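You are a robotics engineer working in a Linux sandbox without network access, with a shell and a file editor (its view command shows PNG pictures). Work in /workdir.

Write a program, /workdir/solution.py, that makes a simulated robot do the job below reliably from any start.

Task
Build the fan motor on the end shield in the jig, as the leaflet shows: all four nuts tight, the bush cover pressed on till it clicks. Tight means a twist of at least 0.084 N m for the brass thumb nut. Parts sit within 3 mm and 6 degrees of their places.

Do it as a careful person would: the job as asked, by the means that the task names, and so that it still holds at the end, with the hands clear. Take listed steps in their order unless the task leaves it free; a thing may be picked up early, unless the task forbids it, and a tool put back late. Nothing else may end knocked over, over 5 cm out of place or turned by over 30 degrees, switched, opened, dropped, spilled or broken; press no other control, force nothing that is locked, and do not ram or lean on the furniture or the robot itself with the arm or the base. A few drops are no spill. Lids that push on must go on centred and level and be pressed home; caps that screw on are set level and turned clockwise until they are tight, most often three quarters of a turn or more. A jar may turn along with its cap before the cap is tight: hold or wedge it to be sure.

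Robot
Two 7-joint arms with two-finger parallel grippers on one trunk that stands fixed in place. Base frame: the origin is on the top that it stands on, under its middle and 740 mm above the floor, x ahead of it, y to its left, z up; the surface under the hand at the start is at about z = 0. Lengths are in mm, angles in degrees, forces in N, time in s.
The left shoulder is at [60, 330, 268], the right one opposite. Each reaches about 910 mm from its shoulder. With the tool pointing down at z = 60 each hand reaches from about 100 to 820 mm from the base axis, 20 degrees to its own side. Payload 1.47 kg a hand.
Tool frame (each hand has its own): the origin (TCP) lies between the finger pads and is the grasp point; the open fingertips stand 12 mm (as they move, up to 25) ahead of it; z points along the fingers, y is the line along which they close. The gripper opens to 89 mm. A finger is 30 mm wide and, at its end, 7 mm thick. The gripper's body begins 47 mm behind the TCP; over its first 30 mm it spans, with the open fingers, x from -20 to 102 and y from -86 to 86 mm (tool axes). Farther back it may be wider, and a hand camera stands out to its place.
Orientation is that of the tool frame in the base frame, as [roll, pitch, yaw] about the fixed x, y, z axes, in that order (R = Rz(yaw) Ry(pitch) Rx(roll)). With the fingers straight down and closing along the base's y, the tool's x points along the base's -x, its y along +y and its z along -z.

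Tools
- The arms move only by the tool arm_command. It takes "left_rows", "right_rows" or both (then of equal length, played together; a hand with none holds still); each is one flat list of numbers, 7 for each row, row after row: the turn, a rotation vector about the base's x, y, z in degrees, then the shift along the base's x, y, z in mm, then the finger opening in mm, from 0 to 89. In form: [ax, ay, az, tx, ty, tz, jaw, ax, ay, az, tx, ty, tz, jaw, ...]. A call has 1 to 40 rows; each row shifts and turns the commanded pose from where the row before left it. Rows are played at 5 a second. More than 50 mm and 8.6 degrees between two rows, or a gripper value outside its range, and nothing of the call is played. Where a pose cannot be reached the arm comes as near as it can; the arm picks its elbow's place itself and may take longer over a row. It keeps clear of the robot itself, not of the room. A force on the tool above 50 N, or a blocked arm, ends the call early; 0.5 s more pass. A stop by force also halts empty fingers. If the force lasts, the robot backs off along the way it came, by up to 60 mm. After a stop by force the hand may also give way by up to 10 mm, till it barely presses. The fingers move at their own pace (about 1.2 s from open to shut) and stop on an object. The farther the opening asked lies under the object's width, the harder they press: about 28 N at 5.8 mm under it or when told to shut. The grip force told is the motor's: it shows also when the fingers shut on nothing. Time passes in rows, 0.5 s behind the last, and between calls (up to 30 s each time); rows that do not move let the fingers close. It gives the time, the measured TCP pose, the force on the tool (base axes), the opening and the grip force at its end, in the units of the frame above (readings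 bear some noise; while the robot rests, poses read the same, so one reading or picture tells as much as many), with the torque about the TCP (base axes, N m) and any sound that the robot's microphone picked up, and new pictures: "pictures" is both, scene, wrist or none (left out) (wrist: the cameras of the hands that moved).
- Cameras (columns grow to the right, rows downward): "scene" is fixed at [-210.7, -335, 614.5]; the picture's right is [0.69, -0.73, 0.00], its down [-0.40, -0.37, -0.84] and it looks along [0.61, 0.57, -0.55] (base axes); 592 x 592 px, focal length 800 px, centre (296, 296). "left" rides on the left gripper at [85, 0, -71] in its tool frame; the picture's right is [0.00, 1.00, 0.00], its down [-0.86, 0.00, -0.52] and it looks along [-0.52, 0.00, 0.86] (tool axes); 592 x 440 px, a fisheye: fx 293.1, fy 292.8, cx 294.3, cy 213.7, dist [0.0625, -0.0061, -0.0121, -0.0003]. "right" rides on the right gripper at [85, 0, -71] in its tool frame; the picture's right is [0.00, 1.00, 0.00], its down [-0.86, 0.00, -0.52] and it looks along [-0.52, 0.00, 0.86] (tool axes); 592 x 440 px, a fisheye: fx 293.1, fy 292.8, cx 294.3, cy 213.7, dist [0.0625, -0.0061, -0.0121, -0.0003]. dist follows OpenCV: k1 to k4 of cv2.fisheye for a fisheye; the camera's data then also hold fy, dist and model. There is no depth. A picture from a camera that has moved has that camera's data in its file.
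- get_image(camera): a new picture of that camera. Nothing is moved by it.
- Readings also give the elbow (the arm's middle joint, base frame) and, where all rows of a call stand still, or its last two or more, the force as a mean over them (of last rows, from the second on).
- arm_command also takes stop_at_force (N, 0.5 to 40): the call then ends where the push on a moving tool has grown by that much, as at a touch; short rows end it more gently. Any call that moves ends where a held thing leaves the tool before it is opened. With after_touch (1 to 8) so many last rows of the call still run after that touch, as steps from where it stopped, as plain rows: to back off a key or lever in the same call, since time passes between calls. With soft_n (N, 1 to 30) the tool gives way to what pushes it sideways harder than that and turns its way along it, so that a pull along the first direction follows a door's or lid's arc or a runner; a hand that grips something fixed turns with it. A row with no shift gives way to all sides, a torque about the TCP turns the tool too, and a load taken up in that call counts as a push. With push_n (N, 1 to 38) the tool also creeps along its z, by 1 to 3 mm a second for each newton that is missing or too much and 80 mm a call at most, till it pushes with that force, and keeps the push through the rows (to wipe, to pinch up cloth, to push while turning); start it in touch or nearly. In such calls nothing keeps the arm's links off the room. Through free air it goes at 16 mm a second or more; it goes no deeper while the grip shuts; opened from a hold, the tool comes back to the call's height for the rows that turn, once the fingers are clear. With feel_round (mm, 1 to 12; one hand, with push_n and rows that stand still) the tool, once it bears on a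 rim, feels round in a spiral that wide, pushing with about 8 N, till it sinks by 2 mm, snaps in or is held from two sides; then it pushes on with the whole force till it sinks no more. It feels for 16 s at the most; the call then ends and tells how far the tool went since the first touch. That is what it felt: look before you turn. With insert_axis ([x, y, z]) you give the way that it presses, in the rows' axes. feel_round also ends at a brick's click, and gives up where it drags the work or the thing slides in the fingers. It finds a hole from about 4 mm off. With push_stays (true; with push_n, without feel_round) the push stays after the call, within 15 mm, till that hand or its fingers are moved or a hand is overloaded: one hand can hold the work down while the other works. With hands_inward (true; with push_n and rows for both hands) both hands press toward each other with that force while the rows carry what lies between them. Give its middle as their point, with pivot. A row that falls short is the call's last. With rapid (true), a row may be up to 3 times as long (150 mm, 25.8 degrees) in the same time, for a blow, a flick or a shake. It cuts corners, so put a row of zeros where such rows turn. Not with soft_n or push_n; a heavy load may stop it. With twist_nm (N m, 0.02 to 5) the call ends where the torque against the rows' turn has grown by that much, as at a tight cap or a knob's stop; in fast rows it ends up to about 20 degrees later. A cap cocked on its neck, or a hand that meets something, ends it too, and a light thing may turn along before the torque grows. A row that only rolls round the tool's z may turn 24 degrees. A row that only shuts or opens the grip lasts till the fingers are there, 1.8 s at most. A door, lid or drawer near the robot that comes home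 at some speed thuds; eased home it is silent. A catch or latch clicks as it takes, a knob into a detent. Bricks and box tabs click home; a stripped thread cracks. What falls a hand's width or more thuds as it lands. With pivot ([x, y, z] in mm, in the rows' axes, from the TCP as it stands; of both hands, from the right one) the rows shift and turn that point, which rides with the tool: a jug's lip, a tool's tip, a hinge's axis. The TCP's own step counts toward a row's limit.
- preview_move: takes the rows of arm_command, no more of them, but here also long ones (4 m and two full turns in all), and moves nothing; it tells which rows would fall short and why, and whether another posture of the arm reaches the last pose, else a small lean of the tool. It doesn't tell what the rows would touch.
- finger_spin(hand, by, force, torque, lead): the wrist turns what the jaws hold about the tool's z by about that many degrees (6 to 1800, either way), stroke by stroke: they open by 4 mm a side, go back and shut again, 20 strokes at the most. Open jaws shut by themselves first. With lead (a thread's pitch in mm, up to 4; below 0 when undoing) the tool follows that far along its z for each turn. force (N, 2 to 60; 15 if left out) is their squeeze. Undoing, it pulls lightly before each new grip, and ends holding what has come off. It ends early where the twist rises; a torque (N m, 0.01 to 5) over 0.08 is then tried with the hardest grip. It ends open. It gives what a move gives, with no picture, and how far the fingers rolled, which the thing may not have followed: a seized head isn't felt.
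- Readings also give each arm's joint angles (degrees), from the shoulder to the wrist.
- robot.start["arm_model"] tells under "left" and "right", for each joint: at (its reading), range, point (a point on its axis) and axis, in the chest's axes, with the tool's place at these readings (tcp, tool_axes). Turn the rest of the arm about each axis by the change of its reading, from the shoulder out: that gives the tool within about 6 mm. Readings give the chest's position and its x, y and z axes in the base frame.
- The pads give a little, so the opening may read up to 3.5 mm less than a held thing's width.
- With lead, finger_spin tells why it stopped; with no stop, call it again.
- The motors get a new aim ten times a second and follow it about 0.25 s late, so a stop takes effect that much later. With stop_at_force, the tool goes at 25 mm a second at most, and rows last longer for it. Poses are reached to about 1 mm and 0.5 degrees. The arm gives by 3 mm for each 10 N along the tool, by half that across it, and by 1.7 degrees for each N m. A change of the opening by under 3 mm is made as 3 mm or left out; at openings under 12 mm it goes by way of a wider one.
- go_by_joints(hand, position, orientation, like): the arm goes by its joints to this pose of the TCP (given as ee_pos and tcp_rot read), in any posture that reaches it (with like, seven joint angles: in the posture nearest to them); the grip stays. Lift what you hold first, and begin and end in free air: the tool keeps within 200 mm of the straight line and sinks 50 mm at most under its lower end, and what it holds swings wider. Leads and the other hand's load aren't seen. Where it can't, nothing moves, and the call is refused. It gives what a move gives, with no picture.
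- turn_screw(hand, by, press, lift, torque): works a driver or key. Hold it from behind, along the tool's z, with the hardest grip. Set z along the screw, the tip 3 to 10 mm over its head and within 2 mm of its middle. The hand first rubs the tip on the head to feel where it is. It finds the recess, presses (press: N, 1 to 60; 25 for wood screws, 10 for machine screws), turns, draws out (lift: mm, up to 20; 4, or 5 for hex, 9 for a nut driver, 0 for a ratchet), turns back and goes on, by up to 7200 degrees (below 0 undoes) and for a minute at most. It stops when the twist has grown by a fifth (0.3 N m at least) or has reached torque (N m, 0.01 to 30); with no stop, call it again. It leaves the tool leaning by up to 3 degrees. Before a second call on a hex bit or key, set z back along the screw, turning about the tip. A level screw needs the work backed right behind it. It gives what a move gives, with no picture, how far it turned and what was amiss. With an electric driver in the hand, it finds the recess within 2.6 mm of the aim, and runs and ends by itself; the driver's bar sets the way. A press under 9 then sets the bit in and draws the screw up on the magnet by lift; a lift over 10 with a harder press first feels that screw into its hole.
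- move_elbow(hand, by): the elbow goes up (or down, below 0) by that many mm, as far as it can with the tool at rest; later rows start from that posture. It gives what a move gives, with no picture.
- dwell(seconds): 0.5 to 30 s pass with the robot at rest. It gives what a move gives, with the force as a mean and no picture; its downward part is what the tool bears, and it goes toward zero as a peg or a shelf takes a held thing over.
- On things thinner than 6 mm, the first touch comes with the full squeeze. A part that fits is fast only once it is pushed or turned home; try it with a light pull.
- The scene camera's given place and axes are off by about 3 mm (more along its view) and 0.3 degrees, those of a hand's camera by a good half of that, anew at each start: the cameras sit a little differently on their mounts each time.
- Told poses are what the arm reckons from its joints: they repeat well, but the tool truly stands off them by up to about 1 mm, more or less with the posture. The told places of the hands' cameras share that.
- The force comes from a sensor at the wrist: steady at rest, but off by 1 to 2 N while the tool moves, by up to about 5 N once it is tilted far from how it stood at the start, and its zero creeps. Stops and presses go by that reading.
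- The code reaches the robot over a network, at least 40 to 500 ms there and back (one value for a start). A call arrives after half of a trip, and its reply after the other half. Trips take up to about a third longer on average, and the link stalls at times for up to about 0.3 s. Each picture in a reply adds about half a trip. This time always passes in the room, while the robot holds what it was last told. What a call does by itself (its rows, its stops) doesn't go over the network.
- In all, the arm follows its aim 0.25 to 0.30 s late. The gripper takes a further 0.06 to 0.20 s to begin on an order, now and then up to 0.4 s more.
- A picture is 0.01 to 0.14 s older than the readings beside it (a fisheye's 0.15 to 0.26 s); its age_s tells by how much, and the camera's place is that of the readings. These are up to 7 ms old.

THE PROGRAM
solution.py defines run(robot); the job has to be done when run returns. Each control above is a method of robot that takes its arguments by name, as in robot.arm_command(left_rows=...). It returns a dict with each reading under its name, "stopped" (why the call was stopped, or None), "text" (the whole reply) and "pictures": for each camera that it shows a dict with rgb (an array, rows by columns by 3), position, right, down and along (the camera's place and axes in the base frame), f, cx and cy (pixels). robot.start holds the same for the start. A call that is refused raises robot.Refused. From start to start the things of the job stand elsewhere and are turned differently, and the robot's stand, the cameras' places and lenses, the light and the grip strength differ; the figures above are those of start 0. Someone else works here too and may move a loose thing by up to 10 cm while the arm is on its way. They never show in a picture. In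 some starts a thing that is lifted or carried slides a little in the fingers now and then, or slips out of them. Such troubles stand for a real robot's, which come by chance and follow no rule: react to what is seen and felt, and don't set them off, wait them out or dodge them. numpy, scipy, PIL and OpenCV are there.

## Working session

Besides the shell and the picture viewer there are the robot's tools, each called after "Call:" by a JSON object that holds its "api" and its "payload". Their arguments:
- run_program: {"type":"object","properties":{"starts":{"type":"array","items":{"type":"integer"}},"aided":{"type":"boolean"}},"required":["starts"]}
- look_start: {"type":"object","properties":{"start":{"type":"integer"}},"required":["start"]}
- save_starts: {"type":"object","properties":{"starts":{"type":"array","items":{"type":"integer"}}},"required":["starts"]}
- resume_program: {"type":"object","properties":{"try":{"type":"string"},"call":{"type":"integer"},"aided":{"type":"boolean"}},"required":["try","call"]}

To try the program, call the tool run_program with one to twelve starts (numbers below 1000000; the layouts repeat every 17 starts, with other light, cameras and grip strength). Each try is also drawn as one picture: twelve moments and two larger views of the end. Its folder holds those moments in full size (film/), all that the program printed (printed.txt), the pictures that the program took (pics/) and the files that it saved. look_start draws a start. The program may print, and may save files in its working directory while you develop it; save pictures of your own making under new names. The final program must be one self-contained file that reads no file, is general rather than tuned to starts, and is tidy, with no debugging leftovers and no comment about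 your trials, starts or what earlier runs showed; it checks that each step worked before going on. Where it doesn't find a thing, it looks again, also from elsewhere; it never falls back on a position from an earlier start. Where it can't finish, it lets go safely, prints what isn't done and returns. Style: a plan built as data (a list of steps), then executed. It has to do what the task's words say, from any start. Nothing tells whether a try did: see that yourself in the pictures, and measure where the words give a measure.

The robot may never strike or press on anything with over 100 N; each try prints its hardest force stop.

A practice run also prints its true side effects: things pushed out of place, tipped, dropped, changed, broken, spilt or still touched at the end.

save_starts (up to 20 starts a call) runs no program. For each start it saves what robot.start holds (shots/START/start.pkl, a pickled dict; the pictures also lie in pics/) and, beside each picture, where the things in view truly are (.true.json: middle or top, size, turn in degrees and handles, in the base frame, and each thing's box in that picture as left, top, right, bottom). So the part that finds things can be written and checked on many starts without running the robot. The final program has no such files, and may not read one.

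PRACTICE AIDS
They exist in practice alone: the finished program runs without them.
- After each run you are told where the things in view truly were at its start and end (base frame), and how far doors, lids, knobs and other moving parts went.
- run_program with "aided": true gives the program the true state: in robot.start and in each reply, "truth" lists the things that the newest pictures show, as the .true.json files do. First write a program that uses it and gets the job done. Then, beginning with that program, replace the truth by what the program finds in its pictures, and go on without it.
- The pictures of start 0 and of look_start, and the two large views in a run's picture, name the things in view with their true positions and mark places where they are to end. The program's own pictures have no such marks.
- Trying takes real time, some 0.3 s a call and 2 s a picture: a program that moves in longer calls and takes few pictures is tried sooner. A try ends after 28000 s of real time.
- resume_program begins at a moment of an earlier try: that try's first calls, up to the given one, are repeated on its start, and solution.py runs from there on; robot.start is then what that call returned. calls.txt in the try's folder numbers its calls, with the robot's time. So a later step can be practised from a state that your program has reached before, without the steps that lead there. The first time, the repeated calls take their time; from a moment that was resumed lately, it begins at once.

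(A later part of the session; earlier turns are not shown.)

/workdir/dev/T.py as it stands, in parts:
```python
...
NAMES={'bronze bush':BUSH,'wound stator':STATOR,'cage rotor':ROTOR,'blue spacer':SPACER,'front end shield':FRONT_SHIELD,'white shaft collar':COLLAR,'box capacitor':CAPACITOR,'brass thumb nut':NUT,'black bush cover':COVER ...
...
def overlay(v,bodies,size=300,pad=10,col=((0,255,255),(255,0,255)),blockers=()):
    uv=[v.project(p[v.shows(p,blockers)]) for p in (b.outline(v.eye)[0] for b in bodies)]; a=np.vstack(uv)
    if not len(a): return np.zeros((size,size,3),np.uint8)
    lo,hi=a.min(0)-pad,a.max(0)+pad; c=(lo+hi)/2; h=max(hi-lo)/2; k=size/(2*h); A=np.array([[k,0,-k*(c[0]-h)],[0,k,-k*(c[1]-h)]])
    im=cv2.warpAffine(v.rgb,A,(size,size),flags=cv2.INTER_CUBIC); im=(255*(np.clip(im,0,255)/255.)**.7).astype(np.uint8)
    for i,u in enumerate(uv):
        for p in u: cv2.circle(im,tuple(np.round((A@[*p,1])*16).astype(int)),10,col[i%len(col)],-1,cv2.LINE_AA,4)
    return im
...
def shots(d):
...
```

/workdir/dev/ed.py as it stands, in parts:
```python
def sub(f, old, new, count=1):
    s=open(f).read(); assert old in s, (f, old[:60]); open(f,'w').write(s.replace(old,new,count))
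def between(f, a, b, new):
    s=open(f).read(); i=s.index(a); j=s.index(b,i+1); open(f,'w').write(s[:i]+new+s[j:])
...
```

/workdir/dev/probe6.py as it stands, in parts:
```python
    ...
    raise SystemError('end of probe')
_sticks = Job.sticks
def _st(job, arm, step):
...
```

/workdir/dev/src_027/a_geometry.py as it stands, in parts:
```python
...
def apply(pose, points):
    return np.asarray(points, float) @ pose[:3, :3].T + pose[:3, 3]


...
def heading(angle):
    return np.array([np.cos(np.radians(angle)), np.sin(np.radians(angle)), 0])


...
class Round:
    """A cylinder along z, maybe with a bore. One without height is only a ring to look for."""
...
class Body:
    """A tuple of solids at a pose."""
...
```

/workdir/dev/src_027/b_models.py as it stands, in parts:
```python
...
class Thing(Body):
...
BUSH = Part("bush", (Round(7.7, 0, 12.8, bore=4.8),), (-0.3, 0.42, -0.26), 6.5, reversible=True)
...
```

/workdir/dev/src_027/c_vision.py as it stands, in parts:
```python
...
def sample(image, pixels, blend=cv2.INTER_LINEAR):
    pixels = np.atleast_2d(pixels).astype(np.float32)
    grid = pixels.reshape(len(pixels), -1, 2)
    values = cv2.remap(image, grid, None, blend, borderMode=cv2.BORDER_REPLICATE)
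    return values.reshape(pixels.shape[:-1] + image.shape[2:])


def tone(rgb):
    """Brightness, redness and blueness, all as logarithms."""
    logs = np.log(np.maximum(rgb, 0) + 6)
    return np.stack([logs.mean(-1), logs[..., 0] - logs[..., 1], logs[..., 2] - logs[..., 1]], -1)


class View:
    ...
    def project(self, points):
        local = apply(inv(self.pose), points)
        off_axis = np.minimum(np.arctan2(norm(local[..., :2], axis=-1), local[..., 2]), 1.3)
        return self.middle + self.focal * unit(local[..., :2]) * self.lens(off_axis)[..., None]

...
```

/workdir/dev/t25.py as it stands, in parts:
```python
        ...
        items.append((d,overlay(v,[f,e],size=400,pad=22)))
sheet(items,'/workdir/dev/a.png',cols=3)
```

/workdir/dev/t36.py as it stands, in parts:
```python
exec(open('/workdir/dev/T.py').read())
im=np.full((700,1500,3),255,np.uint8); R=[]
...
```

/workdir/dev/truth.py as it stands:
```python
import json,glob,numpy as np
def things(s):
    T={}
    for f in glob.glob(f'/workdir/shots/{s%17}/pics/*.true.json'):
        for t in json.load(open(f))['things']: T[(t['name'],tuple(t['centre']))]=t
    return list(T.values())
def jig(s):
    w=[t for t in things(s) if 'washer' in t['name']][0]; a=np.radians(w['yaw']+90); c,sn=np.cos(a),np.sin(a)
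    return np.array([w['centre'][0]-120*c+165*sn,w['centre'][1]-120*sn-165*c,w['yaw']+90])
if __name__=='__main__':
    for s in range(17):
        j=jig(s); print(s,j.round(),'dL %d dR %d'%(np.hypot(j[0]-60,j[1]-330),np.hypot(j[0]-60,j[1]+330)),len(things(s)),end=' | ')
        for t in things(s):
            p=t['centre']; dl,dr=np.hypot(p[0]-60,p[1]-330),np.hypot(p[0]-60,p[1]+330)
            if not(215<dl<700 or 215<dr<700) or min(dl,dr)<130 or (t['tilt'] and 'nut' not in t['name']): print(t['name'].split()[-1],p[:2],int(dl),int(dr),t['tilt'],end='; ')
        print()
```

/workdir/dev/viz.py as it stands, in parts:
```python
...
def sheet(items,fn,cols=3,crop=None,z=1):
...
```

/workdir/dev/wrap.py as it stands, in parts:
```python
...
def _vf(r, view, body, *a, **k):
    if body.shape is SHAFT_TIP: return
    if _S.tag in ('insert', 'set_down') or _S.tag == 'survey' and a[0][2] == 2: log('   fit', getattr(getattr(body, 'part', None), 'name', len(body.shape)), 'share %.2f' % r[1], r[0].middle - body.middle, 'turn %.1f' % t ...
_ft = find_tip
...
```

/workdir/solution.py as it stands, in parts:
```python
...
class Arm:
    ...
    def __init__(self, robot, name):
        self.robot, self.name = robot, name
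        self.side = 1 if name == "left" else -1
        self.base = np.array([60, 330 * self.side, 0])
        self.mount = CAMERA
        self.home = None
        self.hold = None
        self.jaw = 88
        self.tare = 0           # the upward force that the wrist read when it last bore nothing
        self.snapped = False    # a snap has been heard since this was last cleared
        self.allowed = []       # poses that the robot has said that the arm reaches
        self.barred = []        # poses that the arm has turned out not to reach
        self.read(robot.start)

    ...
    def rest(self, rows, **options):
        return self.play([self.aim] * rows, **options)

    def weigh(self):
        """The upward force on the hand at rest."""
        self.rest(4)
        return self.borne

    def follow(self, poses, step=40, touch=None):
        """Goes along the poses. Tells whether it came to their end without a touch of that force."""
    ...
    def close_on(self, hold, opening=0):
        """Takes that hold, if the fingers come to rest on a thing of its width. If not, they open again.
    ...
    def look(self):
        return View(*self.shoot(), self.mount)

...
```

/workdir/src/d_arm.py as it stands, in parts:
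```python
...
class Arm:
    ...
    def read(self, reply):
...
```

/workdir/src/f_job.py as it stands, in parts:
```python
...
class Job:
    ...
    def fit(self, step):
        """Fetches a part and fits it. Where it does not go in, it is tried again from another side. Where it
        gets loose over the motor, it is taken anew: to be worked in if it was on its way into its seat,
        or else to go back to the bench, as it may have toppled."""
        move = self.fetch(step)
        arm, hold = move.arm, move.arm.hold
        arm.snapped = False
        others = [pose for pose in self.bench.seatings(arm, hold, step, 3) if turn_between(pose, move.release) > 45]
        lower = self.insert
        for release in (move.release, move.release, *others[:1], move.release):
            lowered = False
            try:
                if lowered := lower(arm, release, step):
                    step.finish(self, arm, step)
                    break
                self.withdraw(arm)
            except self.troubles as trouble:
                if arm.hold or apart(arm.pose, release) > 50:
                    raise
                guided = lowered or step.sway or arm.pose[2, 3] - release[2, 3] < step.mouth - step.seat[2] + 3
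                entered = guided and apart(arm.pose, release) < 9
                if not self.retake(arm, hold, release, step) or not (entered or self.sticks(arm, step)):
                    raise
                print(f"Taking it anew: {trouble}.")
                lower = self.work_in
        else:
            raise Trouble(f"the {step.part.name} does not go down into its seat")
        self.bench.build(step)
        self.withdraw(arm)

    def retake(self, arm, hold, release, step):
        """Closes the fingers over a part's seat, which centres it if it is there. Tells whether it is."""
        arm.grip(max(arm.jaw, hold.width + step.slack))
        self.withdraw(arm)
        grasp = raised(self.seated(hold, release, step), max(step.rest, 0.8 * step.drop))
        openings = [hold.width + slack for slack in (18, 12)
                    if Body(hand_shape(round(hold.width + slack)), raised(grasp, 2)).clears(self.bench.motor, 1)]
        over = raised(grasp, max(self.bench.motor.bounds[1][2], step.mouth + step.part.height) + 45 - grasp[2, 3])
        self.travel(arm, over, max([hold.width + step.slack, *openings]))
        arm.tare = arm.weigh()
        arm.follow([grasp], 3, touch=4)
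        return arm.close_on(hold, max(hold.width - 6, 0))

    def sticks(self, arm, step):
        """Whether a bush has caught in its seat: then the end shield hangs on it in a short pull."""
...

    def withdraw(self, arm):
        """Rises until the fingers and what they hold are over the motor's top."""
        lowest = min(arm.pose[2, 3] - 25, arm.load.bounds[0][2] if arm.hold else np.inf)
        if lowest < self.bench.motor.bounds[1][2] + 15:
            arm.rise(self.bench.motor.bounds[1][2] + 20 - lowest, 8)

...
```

```bash
cd /workdir; ls dev; grep -n "LIES bush" runs/028_*/log.txt runs/029_*/log.txt; grep -ln "md5" dev/*.py; sed -n 1,40p $(grep -ln "md5" dev/*.py | grep -v wrap | head -1)
```

```text
T.py
a.png
b.png
base.py
build.sh
c.png
cal.pkl
calL0.pkl
dry.py
e1.py
e10.py
e11.py
e2.py
e3.py
e4.py
e5.py
e6.py
e7.py
e8.py
e9.py
ed.py
insp.pkl
kin.py
leaf0.png
leaf1.png
leaf2.png
lg.sh
lib0.py
lib1.py
lib2.py
m1.py
m2.py
m3.py
m4.py
n1.pkl
n2.pkl
o1.txt
o2.txt
plan.py
probe1.py
probe2.py
probe3.py
probe4.py
probe5.py
probe6.py
retight.py
rnd.py
sc0.png
sc1.png
sc2.png
show.sh
slips.py
solution_024.py
solution_027.py
src_015
src_017
src_020
src_022
src_024
src_026
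src_027
t1.py
t10.py
t11.py
t12.py
t13.py
t14.py
t15.py
t16.py
t17.py
t18.py
t19.py
t2.py
t20.py
t21.py
t22.py
t23.py
t24.py
t25.py
t26.py
t27.py
t28.py
t29.py
t3.py
t30.py
t31.py
t32.py
t33.py
t34.py
t35.py
t36.py
t37.py
t38.py
t39.py
t4.py
t40.py
t5.py
t6.py
t7.py
t8.py
t9.py
t_col.py
t_reach.py
t_rot.py
t_rot2.py
t_rot3.py
t_rot4.py
tips.pkl
truth.py
v1.py
vis0.py
viz.py
wrap.py
x0.py
runs/028_start0/log.txt:82: LIES bush [ 0.3 -0.  34. ] tilt 4 z [26.0, 41.0]
runs/028_start1/log.txt:85: LIES bush [  0.1 -19.5  32. ] tilt 90 z [23.0, 41.0]
runs/028_start1/log.txt:133: LIES bush [  7.3 -22.3  31. ] tilt 180 z [24.0, 37.0]
runs/028_start3/log.txt:126: LIES bush [-0.8  0.2 32. ] tilt 42 z [20.0, 45.0]
runs/028_start3/log.txt:167: LIES bush [ 0.9  0.5 33. ] tilt 42 z [22.0, 43.0]
runs/028_start7/log.txt:81: LIES bush [ 0.5 -0.  31. ] tilt 7 z [24.0, 39.0]
runs/028_start7/log.txt:128: LIES bush [ 3.5 14.  28. ] tilt 90 z [19.0, 37.0]
runs/028_start7/log.txt:129: LIES bush [-10.6 -98.9  25. ] tilt 12 z [16.0, 33.0]
runs/029_start0/log.txt:89: LIES bush [ 0.3 -1.1 34. ] tilt 3 z [27.0, 41.0]
runs/029_start7/log.txt:83: LIES bush [ 0.3 -1.  31. ] tilt 1 z [24.0, 37.0]
runs/029_start7/log.txt:137: LIES bush [ 2.2 -2.1 27. ] tilt 0 z [20.0, 33.0]
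runs/029_start7/log.txt:138: LIES bush [ -11.  -103.1   23. ] tilt 20 z [13.0, 32.0]
dev/T.py
dev/wrap.py
import sys,pickle,glob,os,time; sys.path.insert(0,'/workdir/dev')
for f in sorted(glob.glob('/workdir/src/*.py')): exec(compile(open(f).read(),f,'exec'))
from viz import sheet
import truth as TR
np.set_printoptions(precision=2,suppress=True,linewidth=200)
NAMES={'bronze bush':BUSH,'wound stator':STATOR,'cage rotor':ROTOR,'blue spacer':SPACER,'front end shield':FRONT_SHIELD,'white shaft collar':COLLAR,'box capacitor':CAPACITOR,'brass thumb nut':NUT,'black bush cover':COVER,'felt oil ring':FELT,'red fibre washer':WASHER}
def true_pose(t):
    p=NAMES[t['name']]; h=t['size'][2]
    if t['tilt']>45: return frame(t['centre'],(0,0,t['yaw']+((90 if t['centre'][:2]==[404,268] else -90) if p is ROTOR else 0)))@frame(turn=(0,-90,0))@frame((0,0,-h/2))
    return frame((*t['centre'][:2],t['foot_top_z'][0]),(0,0,t['yaw']+(90 if p is CAPACITOR else 0)))
def sets():
    for d in sorted(glob.glob('/workdir/runs/01[03]_start*')): yield int(d.split('start')[1]),pickle.load(open(d+'/P.pkl','rb'))
def mk(c,mount=None): return View(c,c['tool'],c['w'],CAMERA if mount is None else mount)
def overlay(v,bodies,size=300,pad=10,col=((0,255,255),(255,0,255)),blockers=()):
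    uv=[v.project(p[v.shows(p,blockers)]) for p in (b.outline(v.eye)[0] for b in bodies)]; a=np.vstack(uv)
    if not len(a): return np.zeros((size,size,3),np.uint8)
    lo,hi=a.min(0)-pad,a.max(0)+pad; c=(lo+hi)/2; h=max(hi-lo)/2; k=size/(2*h); A=np.array([[k,0,-k*(c[0]-h)],[0,k,-k*(c[1]-h)]])
    im=cv2.warpAffine(v.rgb,A,(size,size),flags=cv2.INTER_CUBIC); im=(255*(np.clip(im,0,255)/255.)**.7).astype(np.uint8)
    for i,u in enumerate(uv):
        for p in u: cv2.circle(im,tuple(np.round((A@[*p,1])*16).astype(int)),10,col[i%len(col)],-1,cv2.LINE_AA,4)
    return im
def leaflet_true(s):
    for _,P in sets():
        if _%17!=s%17: continue
        for n,c in P.items():
            if n[0] in 'lrc':
                for t in c['truth']:
                    if 'leaflet' in t['name']: return frame((*t['centre'][:2],0),(0,0,t['yaw']+90))@frame((-96.5,0,0))
def known_true(s,P):
    J=P['J']; K=[Body(ROBOT,np.eye(4)),Body(JIG+REAR_SHIELD+RACK+WALLS+BEYOND_BENCH,J)]
    K+=[Body(p.shape,J@frame((120,y,20))) for p,y in ((WASHER,165),(FELT,220),(FELT,275))]
    L=leaflet_true(s)
    return K+([Body(LEAFLET,L)] if L is not None else [Body(LEAFLET,J@frame((190,0,0)))])

def calibrated():
    if os.path.exists('/workdir/dev/cal.pkl'): C=pickle.load(open('/workdir/dev/cal.pkl','rb'))
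    else:
        C={}
        for s,P in sets():
            for h in ('left','right'):
```

```bash
cd /workdir; sed -n 40,100p dev/T.py; cat dev/viz.py | head -20; cat dev/t40.py | head -30
```

```text
            for h in ('left','right'):
                vs=[mk(c) for n,c in P.items() if n[0]==h[0]]
                sh=np.median([-(inv(v.tool)@v.fit(Body(pad_shape(v.width),v.tool),(1.5,1.5,1.5,0,0,0),axes=v.tool)[0].pose)[:3,3] for v in vs],0)
                M=frame(sh)@CAMERA
                cs=[mk(c,M) for n,c in P.items() if n[0]=='c' and c['hand']==h and c['of']['name']=='jig']
                z=np.mean([v.fit(Body(JIG+REAR_SHIELD,P['J']),(2,2,2,0,0,1),[v.hand])[0].pose[2,3] for v in cs]) if cs else -.5
                C[s,h]=(M,z)
        pickle.dump(C,open('/workdir/dev/cal.pkl','wb'))
    for s,P in sets():
        V={}
        for n,c in P.items():
            if n[0] in 'lrc':
                M,z=C[s,c['hand']]; V[n]=View(c,raised(c['tool'],-z),c['w'],M); V[n].truth=[t for t in c['truth'] if t['name'] in NAMES]; V[n].of=c.get('of')
        yield s,P,V
W=[CAPACITOR,BUSH,BUSH,STATOR,ROTOR,SPACER,FRONT_SHIELD,NUT,NUT,NUT,NUT,COVER,COLLAR]
LEAF={0:(225,-8,-3),1:(223,52,-2),2:(220,-20,0),3:(223,-4,-1),4:(177,-36,-6),5:(217,-32,4),6:(205,94,0),7:(216,59,-4),8:(235,12,0),9:(202,-4,-2),10:(226,-8,3),11:(225,-28,2),12:(235,-88,1),13:(210,-76,-2),14:(207,8,1),15:(222,56,4),16:(219,20,-2)}
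def leaflet_true(s):
    j=TR.jig(s); l=LEAF[s%17]; return frame((*j[:2],0),(0,0,j[2]))@frame((*l[:2],0),(0,0,l[2]))
def tthings(ts): return [Thing(NAMES[t['name']].shape,true_pose(t),NAMES[t['name']]) for t in ts if t['name'] in NAMES]

import hashlib
PARTS={p.name:p for p in NAMES.values()}
def meta(d):
    out=[]
    with open(d+'/meta.pkl','rb') as f:
        while True:
            try: out.append(pickle.load(f))
            except EOFError: return out
def shots(d):
    ims={}
    for f in glob.glob(d+'/pics/*.png'):
        im=np.ascontiguousarray(cv2.imread(f)[...,::-1]); ims[hashlib.md5(im.tobytes()).hexdigest()]=im
    out=[]
    for m in meta(d):
        if m['kind']=='shot' and m['md5'] in ims:
            m['cam']['rgb']=ims[m['md5']]; m['view']=View(m['cam'],m['tool'],m['w'],m['mount']); out.append(m)
    return out
def bench_of(st):
    b=Bench((),st['room_jig'],st['leaflet'],[s.part for s in PLAN]); b.motor=Body(b.motor.shape,st['jig'])
    for s in PLAN[:st['step']]: b.build(s)
    b.loose=[Thing(PARTS[n].shape,p,PARTS[n],k) for n,p,k in st['loose']]; return b
import numpy as np, cv2
def sheet(items,fn,cols=3,crop=None,z=1):
    ims=[]
    for n,im in items:
        im=im[...,::-1]
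        if crop: im=im[crop[1]:crop[3],crop[0]:crop[2]]
        im=cv2.resize(im,None,fx=z,fy=z,interpolation=cv2.INTER_CUBIC).copy()
        cv2.putText(im,str(n),(5,18),0,.6,(0,255,255),2); ims.append(im)
    while len(ims)%cols: ims.append(np.zeros_like(ims[0]))
    cv2.imwrite(fn,np.vstack([np.hstack(ims[i:i+cols]) for i in range(0,len(ims),cols)]))
import sys; sys.argv=sys.argv[:1]; exec(open('/workdir/dev/rnd.py').read())
for x,y,yaw in [(x,y,0) for x in (200,250,300,350) for y in range(-36,365,50)]+[(328,187,-45),(293,117,-45),(363,257,-45),(293,257,-45),(363,117,-45),(328,-187,45),(328,0,45),(250,-200,0)]:
  bad=[]
  for L in (4,6,12):
    J=frame((x,y,0),(0,0,yaw)); l=LEAF[L]; r=Fake(); job=r.job=Job(r); b=job.bench=Bench(job.arms,J,J@frame((*l[:2],0),(0,0,l[2])),[])
    for a in job.arms:
        for st in ((-15*a.side,270,340),(-60*a.side,400,300,0,15),(-15*a.side,332,300,0,15)):
            p=a.pose_at(*st)
            if not b.admits(a,p,88,0): bad.append((L,a.name[0],'pose',st[0],'wall%d'%b.walls.distance(a.elbow_at(p)),b.is_clear([Body(hand_shape(88),p)],0)))
        r.P[a.name]=p; a.read(r.reply())
        a.home=next((p for p in [a.pose_at(az*a.side,260,340) for az in range(60,-46,-15)] if b.admits(a,p,88,40)),None)
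        if a.home is None: bad.append((L,a.name[0],'nohome')); continue
        try: job.park(a)
        except Trouble: bad.append((L,a.name[0],'nopark',round(a.stance(a.home)[0])))
  if bad: print(x,y,yaw,bad[:5])
```

```bash
cd /workdir; cat > dev/t41.py <<'EOF'
exec(open('/workdir/dev/T.py').read())
items=[]
for d in sorted(glob.glob('/workdir/runs/02[89]_start*')):
    for m in shots(d):
        if m['tag']!='jig' or not m['load'] or m['load'][0]!='bush': continue
        v=m['view']; J=m['state']['jig']
        tr=[x for x in m['truth'] if NAMES.get(x['name']) is BUSH and norm(np.subtract(x['centre'][:2],J[:2,3]))<10]
        if not tr: continue
        load=Thing(BUSH.shape,m['tool']@m['load'][1],BUSH)
        seen,sh=v.fit(load,(0.7,0.3,2.5,0,0,0),[v.hand],m['tool'])
        free,sh2=v.fit(load,(1,0.3,2.5,0,25,0),[v.hand],m['tool'])
        top=Body((Round(7.7,12.8,12.8),Round(4.8,12.8,12.8)),load.pose)
        st,sh3=v.fit(top,(0.7,0.3,2.5,0,0,0),[v.hand],m['tool'])
        print(d[-10:],m['n'],'tilt',tr[0]['tilt'],'share %.2f'%sh,'dz %.1f'%(seen.middle-load.middle)[2],'| free %.2f tilt %.0f'%(sh2,np.degrees(np.arccos(free.pose[2,2]))),'| top %.2f dz %.1f'%(sh3,(st.middle-top.middle)[2]))
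        items.append((f"{d[-8:]} t{tr[0]['tilt']}",overlay(v,[seen],300,14,blockers=[v.hand])))
sheet(items,'/workdir/dev/a.png',3)
EOF
python3 dev/t41.py
```

```text
028_start0 96 tilt 4 share 0.40 dz 3.2 | free 0.48 tilt 6 | top 0.42 dz 3.3
028_start3 143 tilt 42 share 0.27 dz -0.2 | free 0.22 tilt 59 | top 0.20 dz -0.5
028_start3 183 tilt 42 share 0.33 dz -2.5 | free 0.35 tilt 6 | top 0.30 dz -2.7
028_start7 95 tilt 7 share 0.43 dz -0.2 | free 0.58 tilt 11 | top 0.50 dz -0.3
029_start0 103 tilt 3 share 0.45 dz 5.1 | free 0.42 tilt 6 | top 0.46 dz 5.2
029_start7 96 tilt 1 share 0.59 dz 0.9 | free 0.63 tilt 2 | top 0.59 dz 0.8
```

View /workdir/dev/a.png

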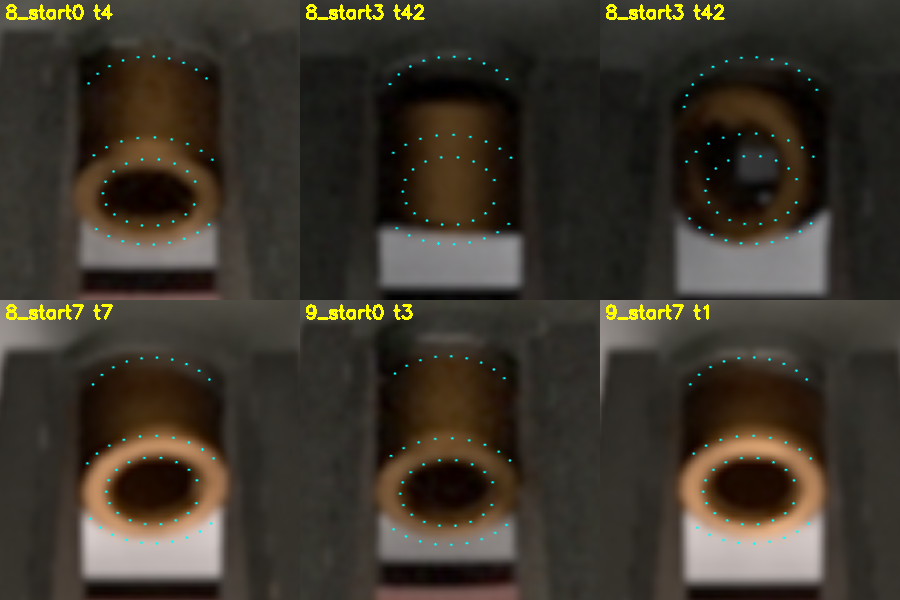

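```bash
cd /workdir; grep -n "def heading" -A3 src/a_geometry.py; python3 - <<'EOF'
exec(open('/workdir/dev/ed.py').read())
open(C,'a').write('''

def stands_upright(view, bush):
    """Whether a bush in the fingers shows its top: brighter all round than the bore within it."""
    bush, _ = view.fit(bush, (0.7, 0.3, 2.5, 0, 0, 0), [view.hand], view.tool)
    circles = [[radius * heading(angle) + (0, 0, BUSH.height) for angle in range(0, 360, 15)] for radius in (6.2, 2.5)]
    rim, bore = tone(sample(view.rgb, view.project(apply(bush.pose, np.array(circles)))))[..., 0]
    return np.percentile(rim, 15) - np.median(bore)
''')
EOF
cat > dev/t41.py <<'EOF'
exec(open('/workdir/dev/T.py').read())
for d in sorted(glob.glob('/workdir/runs/02[789]_start*')):
    out=[]
    for m in shots(d):
        if not m['load'] or m['load'][0]!='bush': continue
        v=m['view']; load=Thing(BUSH.shape,m['tool']@m['load'][1],BUSH)
        tr=[x for x in m['truth'] or [] if NAMES.get(x['name']) is BUSH and norm(np.subtract(x['centre'],load.middle))<10]
        out.append('%s%s %.2f'%(m['tag'],' t%d'%tr[0]['tilt'] if tr else '',stands_upright(v,load)))
    print(d[-12:],out)
EOF
timeout 200 python3 dev/t41.py
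```

```text
60:def heading(angle):
61-    return np.array([np.cos(np.radians(angle)), np.sin(np.radians(angle)), 0])
62-
63-
Traceback (most recent call last):
  File "/workdir/dev/t41.py", line 4, in <module>
    for m in shots(d):
             ~~~~~^^^
  File "<string>", line 73, in shots
  File "<string>", line 64, in meta
FileNotFoundError: [Errno 2] No such file or directory: '/workdir/runs/027_start347/meta.pkl'
```

```bash
cd /workdir; sed -i "s#02\[789\]_start\*#02[45689]_start*#; s#    out=\[\]#    out=[]\n    if not os.path.exists(d+'/meta.pkl'): continue#" dev/t41.py; timeout 300 python3 dev/t41.py
```

```text
/026_start17 ['insert t0 1.81']
/026_start18 ['insert t0 0.81']
/026_start19 ['insert t0 0.46']
/026_start20 ['insert t0 1.43']
/026_start21 ['insert t0 0.41']
/026_start22 ['insert t0 0.24']
/026_start23 ['insert t0 0.59']
/026_start24 ['insert t0 1.87']
/026_start26 ['insert t0 0.52']
/026_start27 ['insert t0 0.58', 'insert t0 0.71']
/026_start29 ['insert t0 0.66']
/026_start32 ['insert t1 0.89']
s/028_start0 ['insert t0 1.08', 'jig t4 1.38']
s/028_start1 ['insert t0 0.45', 'jig -0.49', 'insert t0 0.13']
s/028_start2 []
s/028_start3 ['insert t0 1.28', 'jig t42 -1.31', 'insert t0 1.20', 'jig t42 -0.30', 'insert t0 1.19']
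028_start351 ['insert t0 1.22']
s/028_start5 ['insert t0 1.62']
s/028_start7 ['insert t0 1.97', 'jig t7 2.21', 'insert t0 1.92']
s/028_start9 []
s/029_start0 ['insert t0 1.04', 'jig t3 1.42']
s/029_start7 ['insert t0 1.92', 'jig t1 2.32', 'insert t0 1.84']
```

```bash
cd /workdir; python3 - <<'EOF'
exec(open('/workdir/dev/ed.py').read())
sub(C,"return np.percentile(rim, 15) - np.median(bore)","return np.percentile(rim, 15) > np.median(bore)")
sub(D,'''        self.tare = 0           # the upward force that the wrist read when it last bore nothing
''','')
sub(D,'''    def weigh(self):
        """The upward force on the hand at rest."""
        self.rest(4)
        return self.borne

''','')
between(F,'        arm.tare = arm.weigh()\n','    def withdraw(self, arm):','''        arm.follow([grasp], 3, touch=4)
        return arm.close_on(hold, max(hold.width - 6, 0))

''')
sub(F,'''                if not self.retake(arm, hold, release, step) or not (entered or self.sticks(arm, step)):
                    raise
''','''                if not self.retake(arm, hold, release, step):
                    raise
                if not (entered or step.part is BUSH and stands_upright(arm.look(), arm.load)):
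                    raise
''')
sub(F,'''        gets loose over the motor, it is taken anew: to be worked in if it was on its way into its seat,
        or else to go back to the bench, as it may have toppled."""''','''        gets loose over the motor, it is taken anew. It is worked in if it was on its way into its seat, or is
        a bush that has landed upright, which sticks there. Else it may have toppled, and goes back to the bench."""''')
EOF
sed -n '/    def fit(self, step)/,/    def withdraw/p' src/f_job.py; awk 'length>120' src/*.py; grep -n "weigh\b\|tare\|sticks(" src/*.py
python3 - <<'EOF'
s=open('/workdir/dev/probe6.py').read(); open('/workdir/dev/probe6.py','w').write(s[:s.index('_sticks = Job.sticks')])
EOF
dev/build.sh final; python3 -m pyflakes solution.py 2>&1 | head; cd dev; (timeout 100 python3 dry.py 9 > o1.txt 2>&1 & timeout 100 python3 dry.py 7 > o2.txt 2>&1; wait); tail -3 o1.txt o2.txt; grep -c '!!' o1.txt o2.txt
```

```text
    def fit(self, step):
        """Fetches a part and fits it. Where it does not go in, it is tried again from another side. Where it
        gets loose over the motor, it is taken anew. It is worked in if it was on its way into its seat, or is
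        a bush that has landed upright, which sticks there. Else it may have toppled, and goes back to the bench."""
        move = self.fetch(step)
        arm, hold = move.arm, move.arm.hold
        arm.snapped = False
        others = [pose for pose in self.bench.seatings(arm, hold, step, 3) if turn_between(pose, move.release) > 45]
        lower = self.insert
        for release in (move.release, move.release, *others[:1], move.release):
            lowered = False
            try:
                if lowered := lower(arm, release, step):
                    step.finish(self, arm, step)
                    break
                self.withdraw(arm)
            except self.troubles as trouble:
                if arm.hold or apart(arm.pose, release) > 50:
                    raise
                guided = lowered or step.sway or arm.pose[2, 3] - release[2, 3] < step.mouth - step.seat[2] + 3
                entered = guided and apart(arm.pose, release) < 9
                if not self.retake(arm, hold, release, step):
                    raise
                if not (entered or step.part is BUSH and stands_upright(arm.look(), arm.load)):
                    raise
                print(f"Taking it anew: {trouble}.")
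                lower = self.work_in
        else:
            raise Trouble(f"the {step.part.name} does not go down into its seat")
        self.bench.build(step)
        self.withdraw(arm)

    def retake(self, arm, hold, release, step):
        """Closes the fingers over a part's seat, which centres it if it is there. Tells whether it is."""
        arm.grip(max(arm.jaw, hold.width + step.slack))
        self.withdraw(arm)
        grasp = raised(self.seated(hold, release, step), max(step.rest, 0.8 * step.drop))
        openings = [hold.width + slack for slack in (18, 12)
                    if Body(hand_shape(round(hold.width + slack)), raised(grasp, 2)).clears(self.bench.motor, 1)]
        over = raised(grasp, max(self.bench.motor.bounds[1][2], step.mouth + step.part.height) + 45 - grasp[2, 3])
        self.travel(arm, over, max([hold.width + step.slack, *openings]))
        arm.follow([grasp], 3, touch=4)
        return arm.close_on(hold, max(hold.width - 6, 0))

    def withdraw(self, arm):
1628 lines
python3.13: No module named pyflakes
o1.txt:0
o2.txt:0
tail: option used in invalid context -- 3
```

```bash
cd /workdir; for f in dev/o1.txt dev/o2.txt; do tail -n 3 $f; done; tail -n 14 solution.py; grep -n "open(\|pickle\|truth" solution.py; rm -rf dev/src_030; cp -r src dev/src_030; cp solution.py dev/solution_030.py
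```

```text
L9 homes 45 -59 | felt  l SHIFT [-6, 371, 44, 36, 0]>[-26, 290, 26, 0, 0] | stato l SHIFT [-65, 182, 35, 18, -10]>[-66, 283, 35, 0, -10] | rotor l SHIFT [-8, 328, 35, -29, 0]>[-31, 268, 35, -115, 0] | rotor l use [-32, 266, 31, -114, -20]>[8, 472, 31, -62, 70] | cpu 9 rows 990 hops 139
L7 homes 59 -45 | front l SHIFT [-24, 170, 32, 14, -10]>[46, 293, 32, 0, -10] | nut l SHIFT [-75, 563, 29, 86, -10]>[-74, 528, 29, 45, -10] | cover l SHIFT [-56, 173, 32, 6, -10]>[-66, 283, 32, 0, -10] | cpu 7 rows 919 hops 139
]


def run(robot):
    job, steps = Job(robot), list(PLAN)
    try:
        job.survey([step.part for step in steps])
        while steps:
            job.carry_out(steps[0])
            del steps[0]
    except (Impasse, *job.troubles) as trouble:
        print(f"Stopped: {trouble}. Not fitted: {', '.join(step.part.name for step in steps)}.")
    if all(arm.home is not None for arm in job.arms):
        job.leave()
```

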